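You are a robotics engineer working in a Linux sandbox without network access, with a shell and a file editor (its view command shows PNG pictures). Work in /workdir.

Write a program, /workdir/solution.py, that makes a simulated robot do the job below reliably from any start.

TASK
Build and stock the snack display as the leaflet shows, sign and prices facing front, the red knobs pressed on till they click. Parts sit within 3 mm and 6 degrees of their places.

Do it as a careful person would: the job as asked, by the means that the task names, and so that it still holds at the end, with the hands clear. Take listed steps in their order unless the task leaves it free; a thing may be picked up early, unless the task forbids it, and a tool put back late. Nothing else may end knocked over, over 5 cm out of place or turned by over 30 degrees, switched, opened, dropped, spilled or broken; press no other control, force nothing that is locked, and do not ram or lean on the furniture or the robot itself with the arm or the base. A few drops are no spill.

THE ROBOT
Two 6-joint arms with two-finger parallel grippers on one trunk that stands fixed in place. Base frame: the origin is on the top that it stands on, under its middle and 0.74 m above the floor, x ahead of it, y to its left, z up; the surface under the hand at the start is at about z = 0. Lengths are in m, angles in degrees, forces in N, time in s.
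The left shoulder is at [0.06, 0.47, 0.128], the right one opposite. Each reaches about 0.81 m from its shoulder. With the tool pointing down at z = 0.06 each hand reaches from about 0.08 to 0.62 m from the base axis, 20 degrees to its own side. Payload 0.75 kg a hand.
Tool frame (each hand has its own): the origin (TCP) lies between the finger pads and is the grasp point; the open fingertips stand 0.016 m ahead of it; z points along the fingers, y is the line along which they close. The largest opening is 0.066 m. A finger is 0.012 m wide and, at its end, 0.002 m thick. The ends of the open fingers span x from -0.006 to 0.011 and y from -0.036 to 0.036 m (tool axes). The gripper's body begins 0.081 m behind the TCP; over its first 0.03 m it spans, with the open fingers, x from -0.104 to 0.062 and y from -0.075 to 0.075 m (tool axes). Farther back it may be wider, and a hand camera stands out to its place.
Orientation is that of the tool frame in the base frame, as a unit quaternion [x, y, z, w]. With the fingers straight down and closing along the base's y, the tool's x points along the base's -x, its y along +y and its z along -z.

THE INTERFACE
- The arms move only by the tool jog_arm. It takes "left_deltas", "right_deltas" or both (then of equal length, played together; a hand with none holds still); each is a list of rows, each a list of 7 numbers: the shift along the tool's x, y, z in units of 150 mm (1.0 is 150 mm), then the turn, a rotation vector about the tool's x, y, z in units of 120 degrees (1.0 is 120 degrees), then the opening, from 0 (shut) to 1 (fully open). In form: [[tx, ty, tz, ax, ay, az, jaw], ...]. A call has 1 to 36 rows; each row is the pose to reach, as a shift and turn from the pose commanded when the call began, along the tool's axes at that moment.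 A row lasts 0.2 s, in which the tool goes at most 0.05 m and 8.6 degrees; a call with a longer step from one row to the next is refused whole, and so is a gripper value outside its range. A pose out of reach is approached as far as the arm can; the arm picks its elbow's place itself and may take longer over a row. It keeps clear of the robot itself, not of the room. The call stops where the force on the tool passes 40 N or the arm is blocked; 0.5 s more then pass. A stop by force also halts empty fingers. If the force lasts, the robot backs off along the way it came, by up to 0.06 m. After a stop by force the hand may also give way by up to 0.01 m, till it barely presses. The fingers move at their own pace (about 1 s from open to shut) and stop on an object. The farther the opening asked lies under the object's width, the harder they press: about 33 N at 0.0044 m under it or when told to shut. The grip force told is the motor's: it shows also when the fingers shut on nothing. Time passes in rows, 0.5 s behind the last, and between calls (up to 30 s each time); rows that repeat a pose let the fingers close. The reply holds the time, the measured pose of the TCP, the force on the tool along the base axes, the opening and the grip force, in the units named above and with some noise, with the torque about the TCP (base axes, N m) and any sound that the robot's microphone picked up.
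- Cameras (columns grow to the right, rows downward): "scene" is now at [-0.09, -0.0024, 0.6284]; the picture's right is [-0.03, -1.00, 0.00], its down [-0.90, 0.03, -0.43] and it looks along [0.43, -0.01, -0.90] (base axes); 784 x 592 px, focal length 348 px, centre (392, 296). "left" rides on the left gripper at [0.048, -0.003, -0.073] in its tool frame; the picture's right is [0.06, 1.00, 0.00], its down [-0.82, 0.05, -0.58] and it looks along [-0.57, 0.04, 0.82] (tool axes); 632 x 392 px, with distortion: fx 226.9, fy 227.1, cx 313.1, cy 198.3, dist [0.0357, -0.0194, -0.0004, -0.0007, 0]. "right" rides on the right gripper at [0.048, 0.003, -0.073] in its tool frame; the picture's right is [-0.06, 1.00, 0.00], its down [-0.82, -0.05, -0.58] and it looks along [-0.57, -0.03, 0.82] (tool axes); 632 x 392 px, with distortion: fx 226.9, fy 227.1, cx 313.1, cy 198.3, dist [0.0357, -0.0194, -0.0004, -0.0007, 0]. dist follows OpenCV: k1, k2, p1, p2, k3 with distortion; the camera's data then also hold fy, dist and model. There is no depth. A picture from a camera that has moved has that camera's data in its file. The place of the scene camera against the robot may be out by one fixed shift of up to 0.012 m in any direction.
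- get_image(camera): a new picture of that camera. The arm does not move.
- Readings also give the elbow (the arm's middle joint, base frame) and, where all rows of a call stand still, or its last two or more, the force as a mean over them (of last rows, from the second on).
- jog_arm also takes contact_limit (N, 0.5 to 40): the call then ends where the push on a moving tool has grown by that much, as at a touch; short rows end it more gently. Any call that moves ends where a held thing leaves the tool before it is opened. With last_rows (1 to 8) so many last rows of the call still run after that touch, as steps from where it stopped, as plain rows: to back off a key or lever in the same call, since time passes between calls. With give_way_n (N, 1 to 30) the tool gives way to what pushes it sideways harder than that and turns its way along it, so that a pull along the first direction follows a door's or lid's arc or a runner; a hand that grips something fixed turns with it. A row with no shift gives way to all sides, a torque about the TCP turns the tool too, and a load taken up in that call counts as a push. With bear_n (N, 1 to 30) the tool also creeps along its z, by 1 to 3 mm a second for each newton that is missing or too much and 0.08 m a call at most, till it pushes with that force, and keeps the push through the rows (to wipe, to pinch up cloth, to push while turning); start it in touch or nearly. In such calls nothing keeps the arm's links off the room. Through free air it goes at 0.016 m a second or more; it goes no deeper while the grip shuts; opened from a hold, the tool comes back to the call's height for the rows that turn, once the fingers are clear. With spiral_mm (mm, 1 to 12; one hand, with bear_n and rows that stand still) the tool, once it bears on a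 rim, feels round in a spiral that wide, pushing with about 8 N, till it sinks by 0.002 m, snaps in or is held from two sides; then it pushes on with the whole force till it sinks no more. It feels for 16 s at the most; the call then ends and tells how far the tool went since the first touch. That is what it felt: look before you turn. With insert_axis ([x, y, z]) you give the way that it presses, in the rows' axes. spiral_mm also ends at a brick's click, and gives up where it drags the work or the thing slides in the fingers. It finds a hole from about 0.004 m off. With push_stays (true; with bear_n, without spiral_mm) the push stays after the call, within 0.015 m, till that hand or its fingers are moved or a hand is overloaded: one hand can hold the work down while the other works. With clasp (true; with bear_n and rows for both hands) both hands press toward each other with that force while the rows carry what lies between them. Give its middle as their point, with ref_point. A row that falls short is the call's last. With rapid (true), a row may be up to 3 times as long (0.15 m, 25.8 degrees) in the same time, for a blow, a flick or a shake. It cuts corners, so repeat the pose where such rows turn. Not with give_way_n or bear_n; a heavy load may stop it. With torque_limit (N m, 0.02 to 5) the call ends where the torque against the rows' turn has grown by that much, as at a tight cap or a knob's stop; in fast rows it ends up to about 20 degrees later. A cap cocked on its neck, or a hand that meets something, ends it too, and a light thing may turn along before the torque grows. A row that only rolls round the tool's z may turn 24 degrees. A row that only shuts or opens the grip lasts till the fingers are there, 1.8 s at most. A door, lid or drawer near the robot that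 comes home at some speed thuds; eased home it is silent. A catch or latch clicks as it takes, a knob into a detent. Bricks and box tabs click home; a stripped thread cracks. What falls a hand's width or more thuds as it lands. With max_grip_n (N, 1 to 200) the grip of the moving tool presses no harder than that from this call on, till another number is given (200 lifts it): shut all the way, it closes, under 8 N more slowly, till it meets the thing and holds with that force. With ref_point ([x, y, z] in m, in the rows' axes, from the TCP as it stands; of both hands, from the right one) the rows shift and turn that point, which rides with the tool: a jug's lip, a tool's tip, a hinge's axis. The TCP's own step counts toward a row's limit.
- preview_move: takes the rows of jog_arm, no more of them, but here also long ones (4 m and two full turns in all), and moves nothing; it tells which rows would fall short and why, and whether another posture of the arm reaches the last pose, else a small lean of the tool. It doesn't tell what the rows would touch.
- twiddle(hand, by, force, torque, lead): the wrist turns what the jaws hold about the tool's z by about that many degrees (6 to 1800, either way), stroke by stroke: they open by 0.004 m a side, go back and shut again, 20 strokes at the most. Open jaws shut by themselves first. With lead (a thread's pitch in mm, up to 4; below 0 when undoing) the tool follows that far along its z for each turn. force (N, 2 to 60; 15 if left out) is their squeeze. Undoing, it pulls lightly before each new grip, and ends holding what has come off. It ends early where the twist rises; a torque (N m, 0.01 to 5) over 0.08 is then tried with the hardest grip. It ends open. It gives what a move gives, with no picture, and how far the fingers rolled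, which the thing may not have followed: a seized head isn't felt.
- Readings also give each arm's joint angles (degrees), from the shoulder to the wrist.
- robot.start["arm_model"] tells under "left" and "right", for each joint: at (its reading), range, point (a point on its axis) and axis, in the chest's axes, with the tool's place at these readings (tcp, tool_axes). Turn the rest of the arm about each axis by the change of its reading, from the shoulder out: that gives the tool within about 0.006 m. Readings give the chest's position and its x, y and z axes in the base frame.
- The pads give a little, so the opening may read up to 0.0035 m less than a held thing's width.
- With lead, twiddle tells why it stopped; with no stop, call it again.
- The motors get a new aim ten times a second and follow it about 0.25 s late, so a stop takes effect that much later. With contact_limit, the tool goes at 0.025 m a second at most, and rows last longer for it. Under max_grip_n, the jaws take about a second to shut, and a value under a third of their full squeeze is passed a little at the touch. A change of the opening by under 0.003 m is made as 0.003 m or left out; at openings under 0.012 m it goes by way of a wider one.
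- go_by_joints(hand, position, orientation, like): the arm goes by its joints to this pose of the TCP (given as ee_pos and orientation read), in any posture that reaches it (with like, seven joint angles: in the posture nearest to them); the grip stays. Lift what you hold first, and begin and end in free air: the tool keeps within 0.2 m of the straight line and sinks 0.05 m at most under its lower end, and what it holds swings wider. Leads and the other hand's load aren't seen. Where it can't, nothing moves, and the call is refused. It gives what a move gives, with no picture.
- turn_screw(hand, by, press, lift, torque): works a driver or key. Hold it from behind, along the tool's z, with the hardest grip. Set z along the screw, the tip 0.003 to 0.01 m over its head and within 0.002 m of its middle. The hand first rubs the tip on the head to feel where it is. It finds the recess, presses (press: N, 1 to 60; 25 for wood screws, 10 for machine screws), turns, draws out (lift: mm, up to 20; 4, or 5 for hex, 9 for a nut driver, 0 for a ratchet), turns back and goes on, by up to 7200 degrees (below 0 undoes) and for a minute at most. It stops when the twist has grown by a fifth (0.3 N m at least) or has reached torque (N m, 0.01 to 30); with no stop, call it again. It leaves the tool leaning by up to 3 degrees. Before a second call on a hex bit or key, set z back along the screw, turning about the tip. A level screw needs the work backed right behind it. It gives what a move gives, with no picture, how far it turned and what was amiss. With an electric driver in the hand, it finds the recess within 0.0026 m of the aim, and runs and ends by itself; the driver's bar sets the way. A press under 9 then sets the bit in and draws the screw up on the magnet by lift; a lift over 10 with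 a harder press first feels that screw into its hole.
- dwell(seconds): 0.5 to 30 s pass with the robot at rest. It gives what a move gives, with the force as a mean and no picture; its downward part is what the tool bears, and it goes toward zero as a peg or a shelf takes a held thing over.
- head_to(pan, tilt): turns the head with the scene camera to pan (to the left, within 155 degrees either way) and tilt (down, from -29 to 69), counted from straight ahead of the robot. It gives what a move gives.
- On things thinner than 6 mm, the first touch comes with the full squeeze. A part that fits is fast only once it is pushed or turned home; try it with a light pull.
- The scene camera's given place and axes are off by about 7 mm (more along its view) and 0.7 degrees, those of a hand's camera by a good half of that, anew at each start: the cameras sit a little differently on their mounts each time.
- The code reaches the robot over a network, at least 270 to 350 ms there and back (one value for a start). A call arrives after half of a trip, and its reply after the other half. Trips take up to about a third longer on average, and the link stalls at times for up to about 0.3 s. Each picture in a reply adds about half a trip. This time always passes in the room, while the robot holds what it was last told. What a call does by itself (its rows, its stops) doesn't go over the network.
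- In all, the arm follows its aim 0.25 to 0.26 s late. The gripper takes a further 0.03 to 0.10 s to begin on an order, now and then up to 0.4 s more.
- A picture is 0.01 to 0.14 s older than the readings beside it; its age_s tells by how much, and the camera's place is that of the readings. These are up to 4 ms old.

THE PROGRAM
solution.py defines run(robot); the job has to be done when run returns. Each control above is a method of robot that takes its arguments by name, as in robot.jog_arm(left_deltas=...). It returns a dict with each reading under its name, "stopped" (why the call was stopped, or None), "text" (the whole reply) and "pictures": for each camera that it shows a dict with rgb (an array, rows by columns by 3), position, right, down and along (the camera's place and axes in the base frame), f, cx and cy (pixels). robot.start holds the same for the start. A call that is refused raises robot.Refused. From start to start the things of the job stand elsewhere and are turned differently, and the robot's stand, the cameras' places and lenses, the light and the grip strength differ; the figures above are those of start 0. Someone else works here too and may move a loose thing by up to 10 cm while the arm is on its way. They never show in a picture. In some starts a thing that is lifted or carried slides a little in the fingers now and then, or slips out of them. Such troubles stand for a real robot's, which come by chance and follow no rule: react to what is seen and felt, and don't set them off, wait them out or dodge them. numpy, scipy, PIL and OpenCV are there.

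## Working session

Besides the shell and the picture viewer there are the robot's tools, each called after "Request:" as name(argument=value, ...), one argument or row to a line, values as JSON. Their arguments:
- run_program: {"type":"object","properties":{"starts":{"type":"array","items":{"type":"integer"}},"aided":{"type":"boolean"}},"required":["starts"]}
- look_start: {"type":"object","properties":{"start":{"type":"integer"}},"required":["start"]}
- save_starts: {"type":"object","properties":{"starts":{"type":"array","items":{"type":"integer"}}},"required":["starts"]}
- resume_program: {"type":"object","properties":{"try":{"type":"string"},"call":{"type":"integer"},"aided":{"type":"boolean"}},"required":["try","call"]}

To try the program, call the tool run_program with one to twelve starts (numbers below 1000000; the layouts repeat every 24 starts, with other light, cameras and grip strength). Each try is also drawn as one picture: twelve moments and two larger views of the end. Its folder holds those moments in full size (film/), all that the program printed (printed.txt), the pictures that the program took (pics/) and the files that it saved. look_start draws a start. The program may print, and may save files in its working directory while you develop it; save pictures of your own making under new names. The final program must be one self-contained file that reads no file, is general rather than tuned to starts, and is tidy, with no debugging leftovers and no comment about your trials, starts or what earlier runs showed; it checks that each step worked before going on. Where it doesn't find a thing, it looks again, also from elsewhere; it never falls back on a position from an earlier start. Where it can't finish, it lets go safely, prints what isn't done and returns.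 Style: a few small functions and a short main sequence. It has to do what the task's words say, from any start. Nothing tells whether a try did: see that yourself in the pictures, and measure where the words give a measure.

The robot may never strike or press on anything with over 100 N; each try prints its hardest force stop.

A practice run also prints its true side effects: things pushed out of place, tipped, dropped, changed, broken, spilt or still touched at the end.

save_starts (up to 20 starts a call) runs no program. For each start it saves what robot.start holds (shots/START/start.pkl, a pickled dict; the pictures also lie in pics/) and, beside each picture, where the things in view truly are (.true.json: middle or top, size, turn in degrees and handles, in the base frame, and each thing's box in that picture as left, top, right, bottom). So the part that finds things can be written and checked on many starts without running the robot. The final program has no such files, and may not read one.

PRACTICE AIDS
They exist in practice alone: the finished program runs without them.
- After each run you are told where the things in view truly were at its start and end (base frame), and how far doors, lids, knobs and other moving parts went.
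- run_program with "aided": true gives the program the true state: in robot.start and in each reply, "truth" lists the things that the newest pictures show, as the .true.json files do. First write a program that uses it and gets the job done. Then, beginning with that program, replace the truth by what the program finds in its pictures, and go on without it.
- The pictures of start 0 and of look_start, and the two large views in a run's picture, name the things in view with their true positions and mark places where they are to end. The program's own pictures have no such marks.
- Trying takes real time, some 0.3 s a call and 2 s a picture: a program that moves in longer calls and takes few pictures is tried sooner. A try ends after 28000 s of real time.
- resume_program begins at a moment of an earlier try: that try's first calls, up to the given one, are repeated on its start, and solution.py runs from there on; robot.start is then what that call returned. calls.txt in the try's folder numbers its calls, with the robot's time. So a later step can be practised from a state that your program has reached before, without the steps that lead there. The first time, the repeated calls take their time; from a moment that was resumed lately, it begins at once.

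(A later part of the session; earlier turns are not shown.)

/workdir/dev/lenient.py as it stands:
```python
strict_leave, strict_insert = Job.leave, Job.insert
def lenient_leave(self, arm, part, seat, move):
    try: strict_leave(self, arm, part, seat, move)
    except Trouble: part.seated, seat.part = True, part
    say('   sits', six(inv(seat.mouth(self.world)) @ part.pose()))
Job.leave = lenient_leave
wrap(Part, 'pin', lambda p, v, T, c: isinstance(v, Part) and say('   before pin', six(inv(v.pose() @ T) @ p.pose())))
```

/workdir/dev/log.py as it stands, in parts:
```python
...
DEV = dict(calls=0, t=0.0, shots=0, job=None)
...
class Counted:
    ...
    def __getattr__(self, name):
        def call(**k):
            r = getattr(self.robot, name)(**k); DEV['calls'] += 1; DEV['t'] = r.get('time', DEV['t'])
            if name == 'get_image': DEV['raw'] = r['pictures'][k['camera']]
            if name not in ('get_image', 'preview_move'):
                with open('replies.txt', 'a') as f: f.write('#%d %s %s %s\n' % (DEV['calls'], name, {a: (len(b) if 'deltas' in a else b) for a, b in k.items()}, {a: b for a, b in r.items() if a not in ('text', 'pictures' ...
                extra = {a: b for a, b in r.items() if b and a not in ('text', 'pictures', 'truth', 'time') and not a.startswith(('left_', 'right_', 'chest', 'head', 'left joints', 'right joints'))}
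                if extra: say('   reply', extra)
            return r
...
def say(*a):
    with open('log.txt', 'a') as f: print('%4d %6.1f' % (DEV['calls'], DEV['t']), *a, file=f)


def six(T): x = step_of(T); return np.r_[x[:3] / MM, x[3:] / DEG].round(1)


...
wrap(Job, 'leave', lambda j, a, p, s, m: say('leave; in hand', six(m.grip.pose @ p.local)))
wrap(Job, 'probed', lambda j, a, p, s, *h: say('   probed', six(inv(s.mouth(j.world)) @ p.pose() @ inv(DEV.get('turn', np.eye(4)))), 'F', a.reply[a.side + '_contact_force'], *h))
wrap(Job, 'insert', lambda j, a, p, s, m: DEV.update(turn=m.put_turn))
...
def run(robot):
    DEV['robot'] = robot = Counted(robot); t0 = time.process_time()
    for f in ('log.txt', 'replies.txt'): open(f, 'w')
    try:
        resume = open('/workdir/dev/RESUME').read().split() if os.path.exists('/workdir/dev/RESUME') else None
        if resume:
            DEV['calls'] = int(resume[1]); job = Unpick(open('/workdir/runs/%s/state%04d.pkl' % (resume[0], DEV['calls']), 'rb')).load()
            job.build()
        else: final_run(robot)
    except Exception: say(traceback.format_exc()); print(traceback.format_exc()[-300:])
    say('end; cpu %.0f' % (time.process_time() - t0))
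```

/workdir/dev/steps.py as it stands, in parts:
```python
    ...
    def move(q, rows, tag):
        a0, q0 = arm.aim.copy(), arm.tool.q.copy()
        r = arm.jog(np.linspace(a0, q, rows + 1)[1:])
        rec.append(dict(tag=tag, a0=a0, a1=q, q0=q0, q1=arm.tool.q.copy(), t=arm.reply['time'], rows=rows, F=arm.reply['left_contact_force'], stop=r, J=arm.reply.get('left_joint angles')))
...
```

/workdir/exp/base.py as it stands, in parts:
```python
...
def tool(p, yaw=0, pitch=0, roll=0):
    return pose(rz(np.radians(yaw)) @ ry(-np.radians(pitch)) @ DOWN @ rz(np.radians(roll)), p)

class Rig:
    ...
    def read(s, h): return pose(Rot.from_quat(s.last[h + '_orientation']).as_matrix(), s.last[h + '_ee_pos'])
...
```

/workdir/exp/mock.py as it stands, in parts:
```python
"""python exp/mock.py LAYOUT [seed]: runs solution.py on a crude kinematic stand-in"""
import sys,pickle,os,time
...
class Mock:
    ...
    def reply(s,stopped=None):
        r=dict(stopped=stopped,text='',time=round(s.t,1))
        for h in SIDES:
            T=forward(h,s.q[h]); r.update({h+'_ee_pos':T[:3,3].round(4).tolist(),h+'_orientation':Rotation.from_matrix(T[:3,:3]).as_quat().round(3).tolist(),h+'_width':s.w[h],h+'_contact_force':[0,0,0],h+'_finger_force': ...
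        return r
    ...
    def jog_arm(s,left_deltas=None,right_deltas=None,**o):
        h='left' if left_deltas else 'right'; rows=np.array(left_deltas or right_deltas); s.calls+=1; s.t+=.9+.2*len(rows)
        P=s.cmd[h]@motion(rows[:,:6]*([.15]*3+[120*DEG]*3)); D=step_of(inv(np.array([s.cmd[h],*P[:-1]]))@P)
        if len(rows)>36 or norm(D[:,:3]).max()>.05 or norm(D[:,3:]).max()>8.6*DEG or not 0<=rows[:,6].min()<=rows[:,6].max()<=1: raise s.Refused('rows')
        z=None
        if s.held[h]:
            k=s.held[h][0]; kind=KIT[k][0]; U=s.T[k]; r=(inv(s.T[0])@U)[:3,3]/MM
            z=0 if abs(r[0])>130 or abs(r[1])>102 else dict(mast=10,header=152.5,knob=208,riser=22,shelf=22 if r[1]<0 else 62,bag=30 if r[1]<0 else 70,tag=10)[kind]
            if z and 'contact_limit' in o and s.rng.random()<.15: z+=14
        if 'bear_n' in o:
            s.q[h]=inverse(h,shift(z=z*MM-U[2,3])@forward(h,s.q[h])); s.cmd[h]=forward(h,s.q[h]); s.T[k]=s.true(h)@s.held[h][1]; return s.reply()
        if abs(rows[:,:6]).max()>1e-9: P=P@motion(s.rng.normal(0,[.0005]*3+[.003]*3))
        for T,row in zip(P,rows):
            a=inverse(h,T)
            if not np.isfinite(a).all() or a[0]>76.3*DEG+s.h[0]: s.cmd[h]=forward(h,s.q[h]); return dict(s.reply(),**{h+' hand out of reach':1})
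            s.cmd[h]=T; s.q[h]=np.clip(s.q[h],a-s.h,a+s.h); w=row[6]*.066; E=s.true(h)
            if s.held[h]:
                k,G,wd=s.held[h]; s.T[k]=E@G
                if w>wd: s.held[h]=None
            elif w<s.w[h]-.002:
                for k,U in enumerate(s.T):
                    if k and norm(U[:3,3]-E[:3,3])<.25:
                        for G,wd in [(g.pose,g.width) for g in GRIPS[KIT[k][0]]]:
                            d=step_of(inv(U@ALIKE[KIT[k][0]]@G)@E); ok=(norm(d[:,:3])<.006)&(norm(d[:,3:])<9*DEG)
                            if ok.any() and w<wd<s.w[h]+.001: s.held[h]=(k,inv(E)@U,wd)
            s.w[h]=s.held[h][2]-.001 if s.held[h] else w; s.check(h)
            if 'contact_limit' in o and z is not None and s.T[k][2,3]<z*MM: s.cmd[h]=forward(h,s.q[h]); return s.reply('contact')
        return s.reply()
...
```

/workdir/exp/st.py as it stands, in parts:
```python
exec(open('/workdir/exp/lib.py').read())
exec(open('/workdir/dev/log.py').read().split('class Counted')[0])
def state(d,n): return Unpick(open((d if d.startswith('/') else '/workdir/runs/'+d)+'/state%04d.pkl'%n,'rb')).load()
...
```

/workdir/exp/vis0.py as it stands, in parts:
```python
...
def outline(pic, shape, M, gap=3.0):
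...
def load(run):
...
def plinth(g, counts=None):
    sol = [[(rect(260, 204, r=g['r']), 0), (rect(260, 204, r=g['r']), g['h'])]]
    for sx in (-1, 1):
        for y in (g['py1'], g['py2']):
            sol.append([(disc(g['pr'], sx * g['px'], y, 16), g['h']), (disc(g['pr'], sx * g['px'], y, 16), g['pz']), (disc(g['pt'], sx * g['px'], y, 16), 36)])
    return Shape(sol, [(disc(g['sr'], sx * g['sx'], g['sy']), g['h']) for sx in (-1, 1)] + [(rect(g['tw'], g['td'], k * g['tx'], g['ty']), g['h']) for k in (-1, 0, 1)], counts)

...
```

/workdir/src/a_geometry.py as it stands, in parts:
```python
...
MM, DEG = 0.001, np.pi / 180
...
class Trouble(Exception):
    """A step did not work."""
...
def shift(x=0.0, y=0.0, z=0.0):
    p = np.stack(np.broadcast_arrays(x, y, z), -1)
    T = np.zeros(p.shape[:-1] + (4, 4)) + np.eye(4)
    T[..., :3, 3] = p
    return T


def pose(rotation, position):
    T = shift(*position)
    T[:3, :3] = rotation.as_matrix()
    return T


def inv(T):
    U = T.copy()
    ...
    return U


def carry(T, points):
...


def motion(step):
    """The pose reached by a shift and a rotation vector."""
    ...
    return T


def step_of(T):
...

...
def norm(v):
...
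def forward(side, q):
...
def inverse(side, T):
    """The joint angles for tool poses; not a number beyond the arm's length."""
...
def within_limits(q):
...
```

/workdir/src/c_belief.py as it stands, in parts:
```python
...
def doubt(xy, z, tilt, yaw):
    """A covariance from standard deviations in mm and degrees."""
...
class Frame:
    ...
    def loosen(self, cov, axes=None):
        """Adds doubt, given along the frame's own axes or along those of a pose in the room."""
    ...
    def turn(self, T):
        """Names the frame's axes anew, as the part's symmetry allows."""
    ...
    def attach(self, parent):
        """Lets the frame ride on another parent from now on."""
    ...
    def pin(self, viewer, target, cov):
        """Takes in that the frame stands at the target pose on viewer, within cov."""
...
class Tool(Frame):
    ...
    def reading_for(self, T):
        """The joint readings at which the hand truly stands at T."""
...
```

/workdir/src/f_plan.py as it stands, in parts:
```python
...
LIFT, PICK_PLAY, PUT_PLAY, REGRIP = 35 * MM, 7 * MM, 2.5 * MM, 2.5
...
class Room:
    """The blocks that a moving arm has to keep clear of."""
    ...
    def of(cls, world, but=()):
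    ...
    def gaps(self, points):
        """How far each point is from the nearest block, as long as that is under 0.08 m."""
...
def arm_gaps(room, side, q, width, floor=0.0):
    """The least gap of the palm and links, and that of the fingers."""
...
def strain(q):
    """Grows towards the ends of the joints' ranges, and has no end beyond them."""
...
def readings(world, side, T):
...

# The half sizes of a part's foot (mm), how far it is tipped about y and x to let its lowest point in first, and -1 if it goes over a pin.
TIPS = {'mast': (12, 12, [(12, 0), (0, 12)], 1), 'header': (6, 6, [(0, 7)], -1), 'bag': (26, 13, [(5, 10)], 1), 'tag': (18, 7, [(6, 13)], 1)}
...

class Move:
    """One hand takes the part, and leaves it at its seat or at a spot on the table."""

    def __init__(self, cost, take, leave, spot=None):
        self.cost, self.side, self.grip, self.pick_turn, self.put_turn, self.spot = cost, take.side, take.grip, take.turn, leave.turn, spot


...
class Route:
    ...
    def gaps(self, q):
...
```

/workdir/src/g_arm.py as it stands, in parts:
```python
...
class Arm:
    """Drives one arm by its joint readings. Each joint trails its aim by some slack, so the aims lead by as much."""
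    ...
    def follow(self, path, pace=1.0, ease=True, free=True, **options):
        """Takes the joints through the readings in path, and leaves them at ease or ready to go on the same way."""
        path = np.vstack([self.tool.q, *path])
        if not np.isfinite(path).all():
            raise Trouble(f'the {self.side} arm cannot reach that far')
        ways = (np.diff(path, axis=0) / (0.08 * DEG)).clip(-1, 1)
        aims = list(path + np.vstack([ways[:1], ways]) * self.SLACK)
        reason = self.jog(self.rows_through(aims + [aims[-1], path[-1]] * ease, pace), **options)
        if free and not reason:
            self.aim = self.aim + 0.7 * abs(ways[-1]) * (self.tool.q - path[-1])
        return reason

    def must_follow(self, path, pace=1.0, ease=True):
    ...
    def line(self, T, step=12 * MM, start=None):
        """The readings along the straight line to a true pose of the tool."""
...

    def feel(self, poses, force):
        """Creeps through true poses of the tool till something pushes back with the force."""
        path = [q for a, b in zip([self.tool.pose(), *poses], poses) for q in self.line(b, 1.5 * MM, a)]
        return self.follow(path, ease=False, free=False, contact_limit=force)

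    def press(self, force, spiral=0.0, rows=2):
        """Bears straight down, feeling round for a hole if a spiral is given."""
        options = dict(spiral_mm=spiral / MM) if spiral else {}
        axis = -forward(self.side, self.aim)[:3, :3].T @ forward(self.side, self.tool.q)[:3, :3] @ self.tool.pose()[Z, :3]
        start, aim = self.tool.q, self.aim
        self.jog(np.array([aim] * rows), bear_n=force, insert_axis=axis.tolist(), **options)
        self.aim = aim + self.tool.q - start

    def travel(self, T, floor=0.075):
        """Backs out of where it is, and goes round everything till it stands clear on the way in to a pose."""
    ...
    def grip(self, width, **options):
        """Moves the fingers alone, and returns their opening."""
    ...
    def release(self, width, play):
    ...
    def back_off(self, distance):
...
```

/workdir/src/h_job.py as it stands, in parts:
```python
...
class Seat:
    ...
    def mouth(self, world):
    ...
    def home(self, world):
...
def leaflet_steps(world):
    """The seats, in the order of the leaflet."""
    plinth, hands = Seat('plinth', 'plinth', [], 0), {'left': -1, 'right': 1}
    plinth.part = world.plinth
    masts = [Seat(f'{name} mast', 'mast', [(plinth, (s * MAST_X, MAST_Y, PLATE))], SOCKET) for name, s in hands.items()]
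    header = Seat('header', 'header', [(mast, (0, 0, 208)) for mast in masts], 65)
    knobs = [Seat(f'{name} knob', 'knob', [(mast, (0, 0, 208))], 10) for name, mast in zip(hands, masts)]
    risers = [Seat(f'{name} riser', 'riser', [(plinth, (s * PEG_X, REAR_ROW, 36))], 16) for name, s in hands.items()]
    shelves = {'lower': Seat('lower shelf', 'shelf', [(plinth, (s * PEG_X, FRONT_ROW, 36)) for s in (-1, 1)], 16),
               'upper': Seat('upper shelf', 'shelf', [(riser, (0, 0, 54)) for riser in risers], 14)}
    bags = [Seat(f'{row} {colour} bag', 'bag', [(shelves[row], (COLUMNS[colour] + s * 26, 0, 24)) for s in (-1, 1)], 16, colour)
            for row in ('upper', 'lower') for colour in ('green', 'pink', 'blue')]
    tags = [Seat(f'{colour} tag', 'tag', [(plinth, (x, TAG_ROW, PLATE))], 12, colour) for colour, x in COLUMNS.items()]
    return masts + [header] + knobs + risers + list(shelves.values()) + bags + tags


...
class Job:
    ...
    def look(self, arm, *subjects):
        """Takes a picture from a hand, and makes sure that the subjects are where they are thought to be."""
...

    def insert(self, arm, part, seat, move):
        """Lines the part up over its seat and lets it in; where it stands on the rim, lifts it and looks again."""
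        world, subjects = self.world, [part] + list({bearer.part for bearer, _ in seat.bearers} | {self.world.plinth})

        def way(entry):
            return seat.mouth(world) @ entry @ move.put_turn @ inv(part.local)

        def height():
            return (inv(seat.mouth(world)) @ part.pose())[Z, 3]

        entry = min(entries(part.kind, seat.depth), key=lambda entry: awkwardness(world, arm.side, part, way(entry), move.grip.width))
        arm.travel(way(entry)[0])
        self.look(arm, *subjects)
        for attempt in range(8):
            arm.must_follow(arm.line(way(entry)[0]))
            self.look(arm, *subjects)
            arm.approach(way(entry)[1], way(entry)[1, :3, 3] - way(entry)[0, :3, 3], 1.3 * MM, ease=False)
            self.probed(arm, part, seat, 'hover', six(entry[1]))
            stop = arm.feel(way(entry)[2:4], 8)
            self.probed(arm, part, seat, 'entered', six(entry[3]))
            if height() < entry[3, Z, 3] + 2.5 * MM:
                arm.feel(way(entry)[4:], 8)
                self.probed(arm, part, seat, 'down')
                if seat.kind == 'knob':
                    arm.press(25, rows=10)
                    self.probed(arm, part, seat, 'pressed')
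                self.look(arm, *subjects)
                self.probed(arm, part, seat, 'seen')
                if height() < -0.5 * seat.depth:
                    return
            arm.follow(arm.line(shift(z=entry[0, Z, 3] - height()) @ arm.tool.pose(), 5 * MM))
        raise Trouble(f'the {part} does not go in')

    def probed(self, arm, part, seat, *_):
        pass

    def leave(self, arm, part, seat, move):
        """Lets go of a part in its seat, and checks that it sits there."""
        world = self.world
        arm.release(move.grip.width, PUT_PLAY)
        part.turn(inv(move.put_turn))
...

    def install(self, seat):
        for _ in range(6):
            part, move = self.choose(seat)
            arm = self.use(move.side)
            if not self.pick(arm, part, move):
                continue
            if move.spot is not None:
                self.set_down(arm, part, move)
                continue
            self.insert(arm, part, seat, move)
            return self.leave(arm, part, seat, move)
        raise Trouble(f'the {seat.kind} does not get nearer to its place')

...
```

Request:
run_program(
  starts=[3,7],
)

```text
start 3: the program ran to its end; ended at 223 s after 167 calls; force stops 0; side effects: none; picture: runs/016_start3/film.png
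truly, at the start (base frame, m): display plinth middle [0.387, 0.062, 0.018], turned -100.0 degrees; riser middle [0.201, 0.075, 0.027], turned 141.0 degrees; bag shelf middle [0.326, 0.359, 0.012], turned -92.0 degrees; pink mini bag middle [0.178, -0.201, 0.04], turned -143.0 degrees; green mini bag middle [0.215, -0.321, 0.04], turned 75.0 degrees; blue mini bag middle [0.262, -0.417, 0.04], turned 99.0 degrees; sign mast middle [0.491, -0.168, 0.104], turned -61.0 degrees; riser middle [0.474, 0.253, 0.027], turned -90.0 degrees; bag shelf middle [0.394, 0.373, 0.012], turned -92.0 degrees; pink mini bag middle [0.475, -0.264, 0.04], turned -94.0 degrees; green mini bag middle [0.385, -0.144, 0.04], turned -143.0 degrees; blue mini bag middle [0.31, -0.272, 0.04], turned 43.0 degrees; sign mast middle [0.413, -0.202, 0.104], turned -59.0 degrees; header sign middle [0.588, 0.368, 0.028], turned -45.0 degrees; pink price tag middle [0.195, -0.13, 0.016], turned 55.0 degrees; green price tag middle [0.345, -0.355, 0.016], turned -44.0 degrees
truly, at the end (base frame, m): display plinth middle [0.387, 0.062, 0.018], turned -100.0 degrees; riser middle [0.201, 0.075, 0.027], turned 141.0 degrees; bag shelf middle [0.326, 0.359, 0.012], turned -92.0 degrees; pink mini bag middle [0.178, -0.201, 0.04], turned -143.0 degrees; green mini bag middle [0.215, -0.321, 0.04], turned 75.0 degrees; blue mini bag middle [0.262, -0.417, 0.04], turned 99.0 degrees; sign mast middle [0.491, -0.168, 0.104], turned -61.0 degrees; riser middle [0.474, 0.253, 0.027], turned -90.0 degrees; bag shelf middle [0.394, 0.373, 0.012], turned -92.0 degrees; pink mini bag middle [0.475, -0.264, 0.04], turned -94.0 degrees; green mini bag middle [0.385, -0.144, 0.04], turned -143.0 degrees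; blue mini bag middle [0.31, -0.272, 0.04], turned 43.0 degrees; sign mast middle [0.413, -0.202, 0.104], turned -59.0 degrees; header sign middle [0.588, 0.368, 0.028], turned -45.0 degrees; pink price tag middle [0.195, -0.13, 0.016], turned 55.0 degrees; green price tag middle [0.345, -0.355, 0.016], turned -44.0 degrees

start 7: the program ran to its end; ended at 228 s after 167 calls; force stops 0; side effects: none; picture: runs/016_start7/film.png
truly, at the start (base frame, m): display plinth middle [0.415, 0.09, 0.018], turned -178.0 degrees; riser middle [0.187, 0.16, 0.027], turned 61.0 degrees; bag shelf middle [0.332, 0.361, 0.012], turned -92.0 degrees; pink mini bag middle [0.175, 0.03, 0.04], turned -152.0 degrees; green mini bag middle [0.301, -0.384, 0.04], turned 116.0 degrees; blue mini bag middle [0.338, -0.092, 0.04], turned 71.0 degrees; sign mast middle [0.417, -0.096, 0.104], turned -83.0 degrees; riser middle [0.224, 0.227, 0.027], turned 175.0 degrees; bag shelf middle [0.424, 0.353, 0.012], turned -91.0 degrees; pink mini bag middle [0.447, -0.4, 0.04], turned -67.0 degrees; green mini bag middle [0.479, -0.271, 0.04], turned -68.0 degrees; blue mini bag middle [0.245, -0.03, 0.04], turned -77.0 degrees; sign mast middle [0.361, -0.181, 0.104], turned -112.0 degrees; header sign middle [0.543, 0.357, 0.028], turned 90.0 degrees; pink price tag middle [0.074, -0.109, 0.016], turned -33.0 degrees; green price tag middle [0.107, 0.034, 0.016], turned -161.0 degrees
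truly, at the end (base frame, m): display plinth middle [0.415, 0.09, 0.018], turned -178.0 degrees; riser middle [0.187, 0.16, 0.027], turned 61.0 degrees; bag shelf middle [0.332, 0.361, 0.012], turned -92.0 degrees; pink mini bag middle [0.175, 0.03, 0.04], turned -152.0 degrees; green mini bag middle [0.301, -0.384, 0.04], turned 116.0 degrees; blue mini bag middle [0.338, -0.092, 0.04], turned 71.0 degrees; sign mast middle [0.417, -0.096, 0.104], turned -83.0 degrees; riser middle [0.224, 0.227, 0.027], turned 175.0 degrees; bag shelf middle [0.424, 0.353, 0.012], turned -91.0 degrees; pink mini bag middle [0.447, -0.4, 0.04], turned -67.0 degrees; green mini bag middle [0.479, -0.271, 0.04], turned -68.0 degrees; blue mini bag middle [0.245, -0.03, 0.04], turned -77.0 degrees; sign mast middle [0.361, -0.181, 0.104], turned -112.0 degrees; header sign middle [0.543, 0.357, 0.028], turned 90.0 degrees; pink price tag middle [0.074, -0.109, 0.016], turned -33.0 degrees; green price tag middle [0.107, 0.034, 0.016], turned -161.0 degrees
```

```bash
cd /workdir; cat > exp/s4.py <<'E'
exec(open('/workdir/exp/lib.py').read())
R=[pickle.load(open(f'/workdir/runs/016_start{s}/rec.pkl','rb')) for s in (3,7)]
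F=lambda q:(forward('left',q)@shift(z=.04))[:3,3]/MM
for rec in R:
  for k in range(4):
    for mode in ('v1','r1','v3','r3'):
        E=[e for e in rec if e['tag'].startswith(f'{k} {mode}')]; way=np.sign(E[-1]['a1']-E[2]['a1'])
        lead=np.array([(e['a1']-e['q1'])/DEG for e in E[2:]]); err=np.array([F(e['q1'])-F(e['a1']-way*Arm.SLACK) for e in E])
        print(k,mode,'dq',((E[-1]['a1']-E[2]['a1'])/6/DEG).round(1),'lead',(lead.mean(0)*way).round(2),'sd',lead.std(0).round(2),'| mean',err[2:].mean(0).round(1),'sd',err[2:].std(0,ddof=1).round(1),'step',np.diff(err[2:],axis=0).std(0).round(1))
E
python exp/s4.py
```

```text
0 v1 dq [ 0.  -0.1  0.7  0.  -0.5 -0. ] lead [-0.    1.18  0.71  0.43  0.54  0.14] sd [0.02 0.16 0.12 0.08 0.13 0.04] | mean [ 0.2 -0.2 -1.9] sd [0.1 0.4 2.1] step [0.2 0.3 0.6]
0 r1 dq [-1.3  2.8 -5.   3.6  4.7 -0.4] lead [ 0.21  0.89  0.71  0.31  0.35 -0.02] sd [0.05 0.18 0.32 0.13 0.23 0.16] | mean [-0.8  0.  -1.7] sd [0.4 0.3 0.4] step [0.5 0.4 0.6]
0 v3 dq [ 0.  -0.1  0.7  0.  -0.5 -0. ] lead [-0.    1.68  0.75  0.22  0.86  0.16] sd [0.03 0.06 0.07 0.08 0.06 0.09] | mean [-0.8 -0.8 -7.7] sd [0.3 0.2 0.5] step [0.1 0.3 0.4]
0 r3 dq [-1.3  2.8 -5.   3.6  4.7 -0.4] lead [0.3  1.03 0.93 0.37 0.37 0.15] sd [0.04 0.17 0.31 0.09 0.2  0.31] | mean [-1.8  0.1 -1.6] sd [0.3 0.4 0.3] step [0.3 0.5 0.3]
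1 v1 dq [ 0.  -0.1  0.6  0.  -0.5  0. ] lead [-0.    1.04  0.36  0.    0.34 -0.01] sd [0.04 0.05 0.08 0.05 0.05 0.05] | mean [-0.4  0.1 -1.7] sd [0.2 0.3 0.2] step [0.1 0.4 0.2]
1 r1 dq [-2.   1.7 -1.7  3.5  2.  -1.3] lead [0.44 1.02 0.52 0.63 0.25 0.33] sd [0.14 0.05 0.05 0.13 0.08 0.06] | mean [-0.9  0.2  0.7] sd [0.6 0.2 0.2] step [0.2 0.2 0.2]
1 v3 dq [ 0.  -0.1  0.6  0.  -0.5  0. ] lead [-0.    1.29  0.74  0.    0.7  -0.1 ] sd [0.03 0.06 0.13 0.05 0.09 0.03] | mean [-0.5 -0.1 -1.6] sd [0.2 0.3 0.4] step [0.2 0.4 0.6]
1 r3 dq [-2.   1.7 -1.7  3.5  2.  -1.3] lead [0.44 0.9  0.3  0.55 0.05 0.38] sd [0.1  0.15 0.17 0.14 0.14 0.14] | mean [-1.2 -0.   1. ] sd [0.4 0.3 0.5] step [0.4 0.5 0.5]
2 v1 dq [ 0.   0.   0.5  0.  -0.5 -0. ] lead [-0.   -1.15  0.56  0.67  0.74  0.5 ] sd [0.03 0.08 0.06 0.06 0.08 0.07] | mean [  0.   -2.2 -22.2] sd [0.3 0.4 1. ] step [0.2 0.4 1. ]
2 r1 dq [-1.5  1.3 -2.1  4.6  2.6 -1.6] lead [ 0.34  0.77  0.34  0.69 -0.18  0.12] sd [0.07 0.13 0.24 0.13 0.21 0.11] | mean [-1.2  0.6 -1.5] sd [0.5 0.3 0.4] step [0.3 0.4 0.5]
2 v3 dq [ 0.   0.   0.5  0.  -0.5 -0. ] lead [-0.   -1.46  0.85  0.7   1.04  0.42] sd [0.03 0.11 0.05 0.07 0.1  0.1 ] | mean [  0.1  -2.6 -24.1] sd [0.3 0.3 1.1] step [0.2 0.2 0.5]
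2 r3 dq [-1.5  1.3 -2.1  4.6  2.6 -1.6] lead [ 0.38  0.78  0.45  0.7  -0.01  0.24] sd [0.05 0.11 0.18 0.14 0.17 0.15] | mean [-1.4  0.3 -1.8] sd [0.3 0.3 0.4] step [0.3 0.5 0.5]
3 v1 dq [ 0.  -0.   0.5  0.  -0.5  0. ] lead [-0.    0.59  0.54  0.    0.52 -0.44] sd [0.04 0.04 0.09 0.01 0.04 0.03] | mean [-1.3  0.7  1.8] sd [0.2 0.4 0.4] step [0.2 0.4 0.6]
3 r1 dq [-2.7  1.1 -0.3  3.2  0.8 -2.6] lead [ 0.08  1.39  1.11  0.34  0.51 -0.12] sd [0.37 0.48 0.41 0.37 0.25 0.28] | mean [-0.4  2.4 -0.5] sd [0.4 0.5 4.7] step [0.4 0.8 3.2]
3 v3 dq [ 0.  -0.   0.5  0.  -0.5  0. ] lead [-0.    0.12  0.22  0.    0.47 -0.08] sd [0.03 0.03 0.06 0.02 0.05 0.04] | mean [-0.9  2.6  2.6] sd [0.1 0.2 0.3] step [0.2 0.2 0.5]
3 r3 dq [-2.7  1.1 -0.3  3.2  0.8 -2.6] lead [-0.01  1.35  0.8   0.1   0.31 -0.01] sd [0.27 0.19 0.68 0.21 0.38 0.3 ] | mean [-0.6  1.7  0.9] sd [0.6 1.2 4.7] step [0.7 1.1 4.4]
0 v1 dq [ 0.  -0.1  0.7  0.  -0.5 -0. ] lead [0.   0.54 0.2  0.24 0.36 0.04] sd [0.02 0.14 0.17 0.05 0.09 0.04] | mean [-1.   1.2  1.6] sd [0.1 0.2 2.7] step [0.2 0.2 1.6]
0 r1 dq [-1.3  2.8 -5.   3.6  4.7 -0.4] lead [0.23 1.33 1.04 0.28 0.46 0.11] sd [0.05 0.18 0.3  0.1  0.2  0.18] | mean [-1.7  0.6  0.9] sd [0.4 0.3 0.5] step [0.5 0.4 0.5]
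0 v3 dq [ 0.  -0.1  0.7  0.  -0.5 -0. ] lead [-0.    1.21  0.3   0.18  0.47 -0.27] sd [0.02 0.1  0.18 0.05 0.13 0.08] | mean [-0.9 -0.1 -5.1] sd [0.2 0.2 0.6] step [0.1 0.3 0.9]
0 r3 dq [-1.3  2.8 -5.   3.6  4.7 -0.4] lead [ 0.26  1.24  0.81  0.23  0.21 -0.03] sd [0.09 0.09 0.2  0.19 0.23 0.24] | mean [-2.2  0.5  1.2] sd [0.3 0.2 0.4] step [0.5 0.2 0.2]
1 v1 dq [ 0.  -0.1  0.6  0.  -0.5  0. ] lead [-0.    0.9   0.45  0.    0.53  0.22] sd [0.02 0.09 0.14 0.   0.06 0.02] | mean [-0.8  0.7 -0.2] sd [0.1 0.5 0.2] step [0.2 0.3 0.3]
1 r1 dq [-2.   1.7 -1.7  3.5  2.  -1.3] lead [0.51 1.48 0.9  0.69 0.45 0.43] sd [0.13 0.07 0.13 0.08 0.12 0.09] | mean [-1.7  1.1  2. ] sd [0.6 0.3 0.6] step [0.2 0.3 0.6]
1 v3 dq [ 0.  -0.1  0.6  0.  -0.5  0. ] lead [-0.    0.67  0.23  0.    0.27  0.01] sd [0.03 0.05 0.1  0.04 0.08 0.03] | mean [-0.6  0.8  0.3] sd [0.1 0.1 0.7] step [0.1 0.1 0.7]
1 r3 dq [-2.   1.7 -1.7  3.5  2.  -1.3] lead [0.48 1.18 0.43 0.62 0.13 0.26] sd [0.11 0.15 0.27 0.09 0.26 0.11] | mean [-1.5  0.5  2.3] sd [0.5 0.3 0.2] step [0.5 0.5 0.2]
2 v1 dq [ 0.   0.   0.5  0.  -0.5 -0. ] lead [-0.   -0.4   0.21  0.79  0.41  0.27] sd [0.03 0.03 0.07 0.09 0.09 0.07] | mean [ -0.4  -1.2 -16.3] sd [0.2 0.3 0.5] step [0.1 0.1 0.7]
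2 r1 dq [-1.5  1.3 -2.1  4.6  2.6 -1.6] lead [ 0.43  1.19  0.65  0.77 -0.02  0.22] sd [0.06 0.05 0.09 0.14 0.16 0.11] | mean [-2.2  1.3  0.8] sd [0.5 0.2 0.3] step [0.3 0.3 0.3]
2 v3 dq [ 0.   0.   0.5  0.  -0.5 -0. ] lead [-0.   -1.15  0.61  0.37  0.98 -0.11] sd [0.04 0.11 0.18 0.04 0.17 0.09] | mean [ -0.2  -1.6 -22.6] sd [0.5 0.2 1.1] step [0.2 0.3 1.5]
2 r3 dq [-1.5  1.3 -2.1  4.6  2.6 -1.6] lead [0.4  1.19 0.71 0.62 0.13 0.2 ] sd [0.1  0.1  0.21 0.19 0.22 0.2 ] | mean [-2.2  0.9  0.9] sd [0.6 0.2 0.3] step [0.5 0.3 0.5]
3 v1 dq [ 0.  -0.   0.5  0.  -0.5  0. ] lead [-0.    0.06  0.08  0.    0.14 -0.46] sd [0.03 0.05 0.09 0.02 0.11 0.02] | mean [-1.5  1.7  2.1] sd [0.2 0.3 0.4] step [0.3 0.5 0.5]
3 r1 dq [-2.7  1.1 -0.3  3.2  0.8 -2.6] lead [0.16 1.47 1.01 0.23 0.42 0.13] sd [0.39 0.36 0.53 0.31 0.41 0.43] | mean [-1.1  2.1  0.4] sd [0.9 0.5 4.8] step [0.7 0.7 3.8]
3 v3 dq [ 0.  -0.   0.5  0.  -0.5  0. ] lead [-0.    0.04  0.2   0.    0.38 -0.27] sd [0.03 0.02 0.05 0.01 0.04 0.03] | mean [-0.8  2.5  2.8] sd [0.2 0.2 0.2] step [0.2 0.2 0.3]
3 r3 dq [-2.7  1.1 -0.3  3.2  0.8 -2.6] lead [0.1  1.28 0.38 0.07 0.15 0.3 ] sd [0.26 0.15 0.86 0.16 0.38 0.45] | mean [-0.8  0.5  2.5] sd [0.5 2.1 5.4] step [0.7 2.  5.4]
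```

```bash
cd /workdir; python - <<'P'
s=open('src/f_plan.py').read()
a=s.index("# The half sizes of a part's foot"); b=s.index("class Move:")
s=s[:a]+'''# The half sizes of what enters (mm), how far the part is tipped about y and x as it does, and how far it keeps off the wall (mm; below 0 over a pin).
ROUND = [(1, 0), (0.7, 0.7), (0, 1)]
TIPS = {'mast': (12, 12, 12 * np.array(ROUND), 1.5), 'header': (6, 6, [(0, 17)], -1.4), 'knob': (6, 6, 12 * np.array(ROUND), -1.2),
        'riser': (3, 3, 10 * np.array(ROUND), -0.5), 'shelf': (3, 3, [(0, 9)], -0.5), 'bag': (26, 13, [(5, 11)], 1.8), 'tag': (18, 7, [(7, 15)], 1.5)}
HEIGHTS = np.array([9, 4.5, 2, -1, -3.5, -6, -9])


def entry(kind, x, y):
    """A way into a seat, as poses over its mouth: the lowest point dips in beside the wall, leans on it, and the part rights itself."""
    half_x, half_y, _, margin = TIPS[kind]
    boxy = kind in ('bag', 'tag')
    tip = np.interp(HEIGHTS, [-9, 4.5, 9], [0, 1.5, 1.7]) * DEG
    aside = margin * np.interp(HEIGHTS, [-9, -4, 0, 4.5, 9], [0, 0.8, -1, -2.5, -2.5])[:, None] * (np.sign if boxy else unit)(np.array([x, y]))
    drop = tip * norm(np.array([half_x * x, half_y * y])) * (1.4 if boxy else 1)
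    return shift(*aside.T * MM, (HEIGHTS + drop) * MM) @ motion(np.outer(tip, [0, 0, 0, -y, x, 0]))


def best_entry(world, side, part, width, place):
    """The entry that is easy on the joints, turns none of them back, and keeps clear; place gives the hand's poses for it."""
    room, rated = Room.of(world, [part]), []
    top = part.shape.outline[part.shape.outline[:, Z] > 20 * MM]
    for (x, y), s, t, scale in itertools.product(TIPS[part.kind][2], (-1, 1), (-1, 1), (1, 0.6, 0.2)):
        way = entry(part.kind, s * x * scale, t * y * scale)
        poses = place(way)
        q = readings(world, side, poses)
        if within_limits(q).all():
            palm, tips = arm_gaps(room, side, inverse(side, poses), width)
            near = min(tips.min(), room.gaps(carry(poses[:3] @ part.local, top)).min() if part.kind != 'header' else 1)
            steps = np.diff(q[:5], axis=0)
            wavering = Arm.SLACK / DEG @ np.exp(-(steps * np.sign(steps.sum(0))).min(0).clip(0) / (0.2 * DEG))
            rated.append((strain(q).max() + 3 * np.exp(-palm.min() / (10 * MM)) + 3 * np.exp(-near / (2 * MM)) + wavering - 3 * scale, way))
    if not rated:
        raise Trouble(f'the {side} arm cannot tip the {part} into its place')
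    return min(rated, key=lambda option: option[0])[1]


'''+s[b:]
open('src/f_plan.py','w').write(s)

s=open('src/g_arm.py').read()
a=s.index("    def feel("); b=s.index("    def press(")
s=s[:a]+'''    def step(self, T, free):
        """One short move that leaves the joints ready to go on the same way."""
        return self.follow([self.tool.reading_for(T)], 0.5, ease=False, free=free)

'''+s[b:]
s=s.replace("self.aim + 0.7 * abs","self.aim + 0.85 * abs")
open('src/g_arm.py','w').write(s)

s=open('src/h_job.py').read()
a=s.index("    def insert(self"); b=s.index("    def install(")
s=s[:a]+'''    def insert(self, arm, part, seat, move):
        """Rolls the part into its seat; where it stands on the rim, lifts it and tries again."""
        world, subjects = self.world, [part] + list({bearer.part for bearer, _ in seat.bearers} | {self.world.plinth})

        def place(T):
            return seat.mouth(world) @ T @ move.put_turn @ inv(part.local)

        def miss(T):
            return step_of(inv(seat.mouth(world) @ T @ move.put_turn) @ part.pose())

        def height():
            return (inv(seat.mouth(world)) @ part.pose())[Z, 3]

        way = best_entry(world, arm.side, part, move.grip.width, place)
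        arm.travel(place(way[0]))
        self.look(arm, *subjects)
        for attempt in range(8):
            arm.must_follow(arm.line(place(way[0])))
            for k, station in enumerate(way[1:]):
                stop = arm.step(place(station), free=k < 2)
                self.probed(arm, part, seat, k, 'aim', six(station))
                if k == 0:
                    self.look(arm, *subjects)
                elif stop or (k > 1 and height() > station[Z, 3] + 3 * MM):
                    break
            else:
                self.look(arm, *subjects)
                self.probed(arm, part, seat, 'seen')
                if height() < way[-1, Z, 3] + 3 * MM and norm(miss(way[-1])[3:5]) < (2 if part.kind == 'header' else 5) * DEG:
                    if seat.depth > 20 * MM:
                        arm.follow(arm.line(place(shift(z=3 * MM - seat.depth))), ease=False, free=False, contact_limit=25)
                        self.probed(arm, part, seat, 'down')
                    arm.press(25 if part.kind == 'knob' else 4, rows=10 if part.kind == 'knob' else 4)
                    self.probed(arm, part, seat, 'pressed')
                    if height() < -0.7 * seat.depth:
                        return
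            arm.follow(arm.line(shift(z=6 * MM - height()) @ arm.tool.pose(), 5 * MM))
        raise Trouble(f'the {part} does not go in')

    def probed(self, arm, part, seat, *_):
        pass

    def leave(self, arm, part, seat, move):
        """Lets go of a part in its seat, and checks that it sits there."""
        world = self.world
        part.turn(inv(move.put_turn))
        part.attach(world.plinth)
        part.loosen(doubt(1, 2, 1, 1))
        arm.release(move.grip.width, PUT_PLAY)
        arm.back_off(move.grip.back)
        self.look(arm, part, world.plinth)
        off = step_of(inv(seat.home(world)) @ part.pose())
        if norm(off[:3]) > 2.5 * MM or norm(off[3:5 + bool(part.shape.turns)]) > 4 * DEG:
            raise Trouble(f'the {part} sits {norm(off[:3]) / MM:.1f} mm and {norm(off[3:]) / DEG:.1f} degrees off')
        part.pin(world.plinth, inv(world.plinth.pose()) @ seat.home(world), doubt(0.4, 0.4, 0.3, 0.5))
        part.seated, seat.part = True, part

'''+s[b:]
s=s.replace("(0, 0, 208)) for mast in masts], 65)","(0, 0, 208)) for mast in masts], 65.5)").replace("36))], 16) for name","36))], 14) for name").replace("for s in (-1, 1)], 16),\n","for s in (-1, 1)], 14),\n")
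open('src/h_job.py','w').write(s)
s=open('dev/log.py').read()
s=s.replace("six(inv(s.mouth(j.world)) @ p.pose() @ inv(DEV.get('turn', np.eye(4)))), 'F', a.reply[a.side + '_contact_force'], *h))","six(inv(s.mouth(j.world)) @ p.pose() @ inv(DEV.get('turn', np.eye(4)))).tolist(), 'F', a.reply[a.side + '_contact_force'], *[x.tolist()[:3] if isinstance(x, np.ndarray) else x for x in h]))")
s=s.replace("if extra: say('   reply', extra)","if extra: say('   reply', str(extra)[:150])")
s=s.replace("except Exception: say(traceback.format_exc()); print(traceback.format_exc()[-300:])","except Trouble as t: print('TROUBLE', t)\n    except Exception: say(traceback.format_exc()); print(traceback.format_exc()[-300:])")
open('dev/log.py','w').write(s)
s=open('exp/mock.py').read()
s=s.replace("s.rng.normal(0,[.0005]*3+[.003]*3))","s.rng.normal(0,[.0003]*3+[.002]*3))")
open('exp/mock.py','w').write(s)
P
./build.sh dev/log.py dev/lenient.py; export OMP_NUM_THREADS=1; time python exp/mock.py 0; grep -n "TROUBLE\|Error" /tmp/mock/log.txt; grep "probed.* 0 aim\|=====" /tmp/mock/log.txt
```

```text
1699 solution.py
MOCK sim 902 s, 357 calls, 135 pictures, cpu 107 s
header[-1.6, 79.9, 152.5] shelf[0.6, 24.8, 62.0] shelf[0.7, -35.8, 22.0] bag[-64.6, -35.4, 30.0] bag[-66.2, 25.1, 70.0] bag[0.6, 24.6, 70.0] bag[0.4, -35.7, 30.0] bag[66.0, -36.2, 29.9] bag[66.6, 23.3, 69.9] tag[-65.7, -81.5, 10.0] tag[-0.1, -82.4, 10.0] tag[65.9, -81.3, 10.0] knob[-99.6, 78.3, 208.0] knob[97.2, 79.3, 208.0] mast[-99.3, 79.2, 10.0] mast[98.3, 77.7, 10.0] riser[-107.7, 24.8, 22.0] riser[107.9, 23.4, 21.9]
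398: 357  665.5 TROUBLE in leave : the green bag sits 3.0 mm and 1.6 degrees off
481: 425  778.1 TROUBLE in leave : the pink tag sits 3.3 mm and 4.0 degrees off
  23   60.9 ===== left mast
  35   87.0    probed [-0.6, 4.9, 8.4, 12.9, 12.4, -0.2] F [0, 0, 0] 0 aim [-2.7, 2.7, 8.2]
  46  100.0 ===== right mast
  58  125.5    probed [-1.0, -3.9, 10.4, -17.9, 0.1, 0.0] F [0, 0, 0] 0 aim [0.0, -3.7, 8.3]
  69  138.5 ===== header
  83  172.0    probed [0.4, -3.7, 5.0, 25.2, 0.1, 0.0] F [0, 0, 0] 0 aim [0.0, -3.5, 7.2]
  95  188.3 ===== left knob
 108  216.9    probed [-3.7, 0.3, 5.6, 0.3, -18.0, 0.1] F [0, 0, 0] 0 aim [-3.0, 0.0, 6.4]
 119  230.9 ===== right knob
 149  292.6    probed [-0.7, -2.8, 3.2, 18.1, -0.1, 0.1] F [0, 0, 0] 0 aim [0.0, -3.0, 6.4]
 160  307.0 ===== left riser
 175  340.6    probed [-0.4, -2.0, 4.6, 10.4, -10.5, 0.0] F [0, 0, 0] 0 aim [-0.9, -0.9, 5.3]
 186  353.4 ===== right riser
 202  388.5    probed [-1.5, 0.0, 6.6, 0.1, -14.9, -0.0] F [0, 0, 0] 0 aim [-1.2, 0.0, 5.3]
 213  401.3 ===== lower shelf
 228  438.7    probed [0.5, -2.1, 5.1, 13.5, 0.0, -0.0] F [0, 0, 0] 0 aim [0.0, -1.2, 5.2]
 239  451.5 ===== upper shelf
 253  482.2    probed [0.6, -1.3, 5.0, 13.4, -0.2, -0.0] F [0, 0, 0] 0 aim [0.0, -1.2, 5.2]
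 264  494.8 ===== upper green bag
 277  527.0    probed [-4.3, 4.1, 11.2, 16.6, 7.4, 0.0] F [0, 0, 0] 0 aim [-4.5, 4.5, 11.6]
 288  540.0 ===== upper pink bag
 300  571.1    probed [-4.7, 4.0, 11.1, 16.3, 7.5, 0.1] F [0, 0, 0] 0 aim [-4.5, 4.5, 11.6]
 311  583.9 ===== upper blue bag
 322  609.7    probed [4.6, -4.7, 13.4, -16.3, -7.5, 0.2] F [0, 0, 0] 0 aim [4.5, -4.5, 11.6]
 333  622.5 ===== lower green bag
 346  652.9    probed [-4.6, 5.1, 11.3, 16.7, 7.7, -0.2] F [0, 0, 0] 0 aim [-4.5, 4.5, 11.6]
 357  665.5 ===== lower pink bag
 368  689.5    probed [-4.0, 4.5, 10.8, 16.4, 7.5, -0.1] F [0, 0, 0] 0 aim [-4.5, 4.5, 11.6]
 379  702.3 ===== lower blue bag
 390  725.9    probed [-4.2, -3.6, 13.0, -16.2, 7.7, -0.3] F [0, 0, 0] 0 aim [-4.5, -4.5, 11.6]
 401  738.7 ===== pink tag
 414  765.5    probed [3.4, -2.9, 10.9, -13.3, -6.0, -0.1] F [0, 0, 0] 0 aim [3.8, -3.8, 8.1]
 425  778.1 ===== green tag
 439  809.2    probed [3.8, -3.6, 12.8, -22.6, -10.1, 0.3] F [0, 0, 0] 0 aim [3.8, -3.8, 10.5]
 450  822.8 ===== blue tag
 479  878.2    probed [3.8, -2.6, 11.8, -22.3, -10.1, -0.3] F [0, 0, 0] 0 aim [3.8, -3.8, 10.5]
real	1m47.355s
user	1m43.947s
sys	0m3.692s
```

Request:
run_program(
  starts=[0,9],
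)

```text
start 0: the program ran to its end; ended at 367 s after 181 calls; force stops 0; side effects: display ball0 is still touched; picture: runs/017_start0/film.png
truly, at the start (base frame, m): display plinth middle [0.348, -0.066, 0.018], turned -87.0 degrees; riser middle [0.176, 0.012, 0.027], turned -144.0 degrees; bag shelf middle [0.004, 0.265, 0.012], turned 115.0 degrees; pink mini bag middle [0.245, -0.288, 0.04], turned 56.0 degrees; green mini bag middle [0.335, -0.423, 0.04], turned -132.0 degrees; blue mini bag middle [0.097, -0.302, 0.04], turned 164.0 degrees; sign mast middle [0.423, -0.231, 0.104], turned -82.0 degrees; riser middle [0.082, -0.051, 0.027], turned 103.0 degrees; bag shelf middle [0.311, 0.36, 0.012], turned -77.0 degrees; pink mini bag middle [0.415, -0.43, 0.04], turned -34.0 degrees; green mini bag middle [0.154, -0.201, 0.04], turned 37.0 degrees; blue mini bag middle [0.259, -0.453, 0.04], turned 123.0 degrees; sign mast middle [0.425, -0.349, 0.104], turned -67.0 degrees; header sign middle [0.5, 0.264, 0.028], turned 81.0 degrees; pink price tag middle [0.382, -0.518, 0.016], turned 153.0 degrees; green price tag middle [0.266, -0.365, 0.016], turned 44.0 degrees
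truly, at the end (base frame, m): display plinth middle [0.348, -0.066, 0.018], turned -87.0 degrees; riser middle [0.176, 0.012, 0.027], turned -144.0 degrees; bag shelf middle [0.004, 0.265, 0.012], turned 115.0 degrees; pink mini bag middle [0.245, -0.288, 0.04], turned 56.0 degrees; green mini bag middle [0.335, -0.423, 0.04], turned -132.0 degrees; blue mini bag middle [0.097, -0.302, 0.04], turned 164.0 degrees; sign mast middle [0.421, 0.036, 0.114], turned 58.0 degrees; riser middle [0.082, -0.051, 0.027], turned 103.0 degrees; bag shelf middle [0.311, 0.36, 0.012], turned -77.0 degrees; pink mini bag middle [0.415, -0.43, 0.04], turned -34.0 degrees; green mini bag middle [0.154, -0.201, 0.04], turned 37.0 degrees; blue mini bag middle [0.259, -0.453, 0.04], turned 123.0 degrees; sign mast middle [0.432, -0.159, 0.114], turned -37.0 degrees; header sign middle [0.426, -0.062, 0.178], turned 93.0 degrees; pink price tag middle [0.382, -0.518, 0.016], turned 153.0 degrees; green price tag middle [0.266, -0.365, 0.016], turned 44.0 degrees
TROUBLE the knob does not go in

start 9: the program ran to its end; ended at 519 s after 270 calls; force stops 0; side effects: display ball1 is still touched; picture: runs/017_start9/film.png
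truly, at the start (base frame, m): display plinth middle [0.359, 0.072, 0.018], turned -91.0 degrees; riser middle [0.164, 0.288, 0.027], turned -64.0 degrees; bag shelf middle [0.318, 0.401, 0.012], turned -86.0 degrees; pink mini bag middle [0.322, -0.352, 0.04], turned -80.0 degrees; green mini bag middle [0.096, 0.022, 0.04], turned -82.0 degrees; blue mini bag middle [0.238, -0.257, 0.04], turned -76.0 degrees; sign mast middle [0.43, -0.103, 0.104], turned -95.0 degrees; riser middle [0.464, 0.318, 0.027], turned 145.0 degrees; bag shelf middle [0.402, 0.378, 0.012], turned -90.0 degrees; pink mini bag middle [0.355, -0.442, 0.04], turned -10.0 degrees; green mini bag middle [0.126, -0.105, 0.04], turned -55.0 degrees; blue mini bag middle [0.44, -0.394, 0.04], turned 117.0 degrees; sign mast middle [0.415, -0.216, 0.104], turned -66.0 degrees; header sign middle [0.612, 0.399, 0.028], turned 91.0 degrees; pink price tag middle [0.269, -0.115, 0.016], turned -48.0 degrees; green price tag middle [0.169, 0.224, 0.016], turned 73.0 degrees
truly, at the end (base frame, m): display plinth middle [0.359, 0.072, 0.018], turned -91.0 degrees; riser middle [0.164, 0.288, 0.027], turned -64.0 degrees; bag shelf middle [0.318, 0.401, 0.012], turned -86.0 degrees; pink mini bag middle [0.322, -0.352, 0.04], turned -80.0 degrees; green mini bag middle [0.096, 0.022, 0.04], turned -82.0 degrees; blue mini bag middle [0.238, -0.257, 0.04], turned -76.0 degrees; sign mast middle [0.44, 0.169, 0.114], turned -1.0 degrees; riser middle [0.464, 0.318, 0.027], turned 145.0 degrees; bag shelf middle [0.402, 0.378, 0.012], turned -90.0 degrees; pink mini bag middle [0.355, -0.442, 0.04], turned -10.0 degrees; green mini bag middle [0.126, -0.105, 0.04], turned -55.0 degrees; blue mini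 bag middle [0.44, -0.394, 0.04], turned 117.0 degrees; sign mast middle [0.435, -0.028, 0.114], turned -23.0 degrees; header sign middle [0.438, 0.07, 0.178], turned 89.0 degrees; pink price tag middle [0.269, -0.115, 0.016], turned -48.0 degrees; green price tag middle [0.169, 0.224, 0.016], turned 73.0 degrees
TROUBLE the knob does not go in
```

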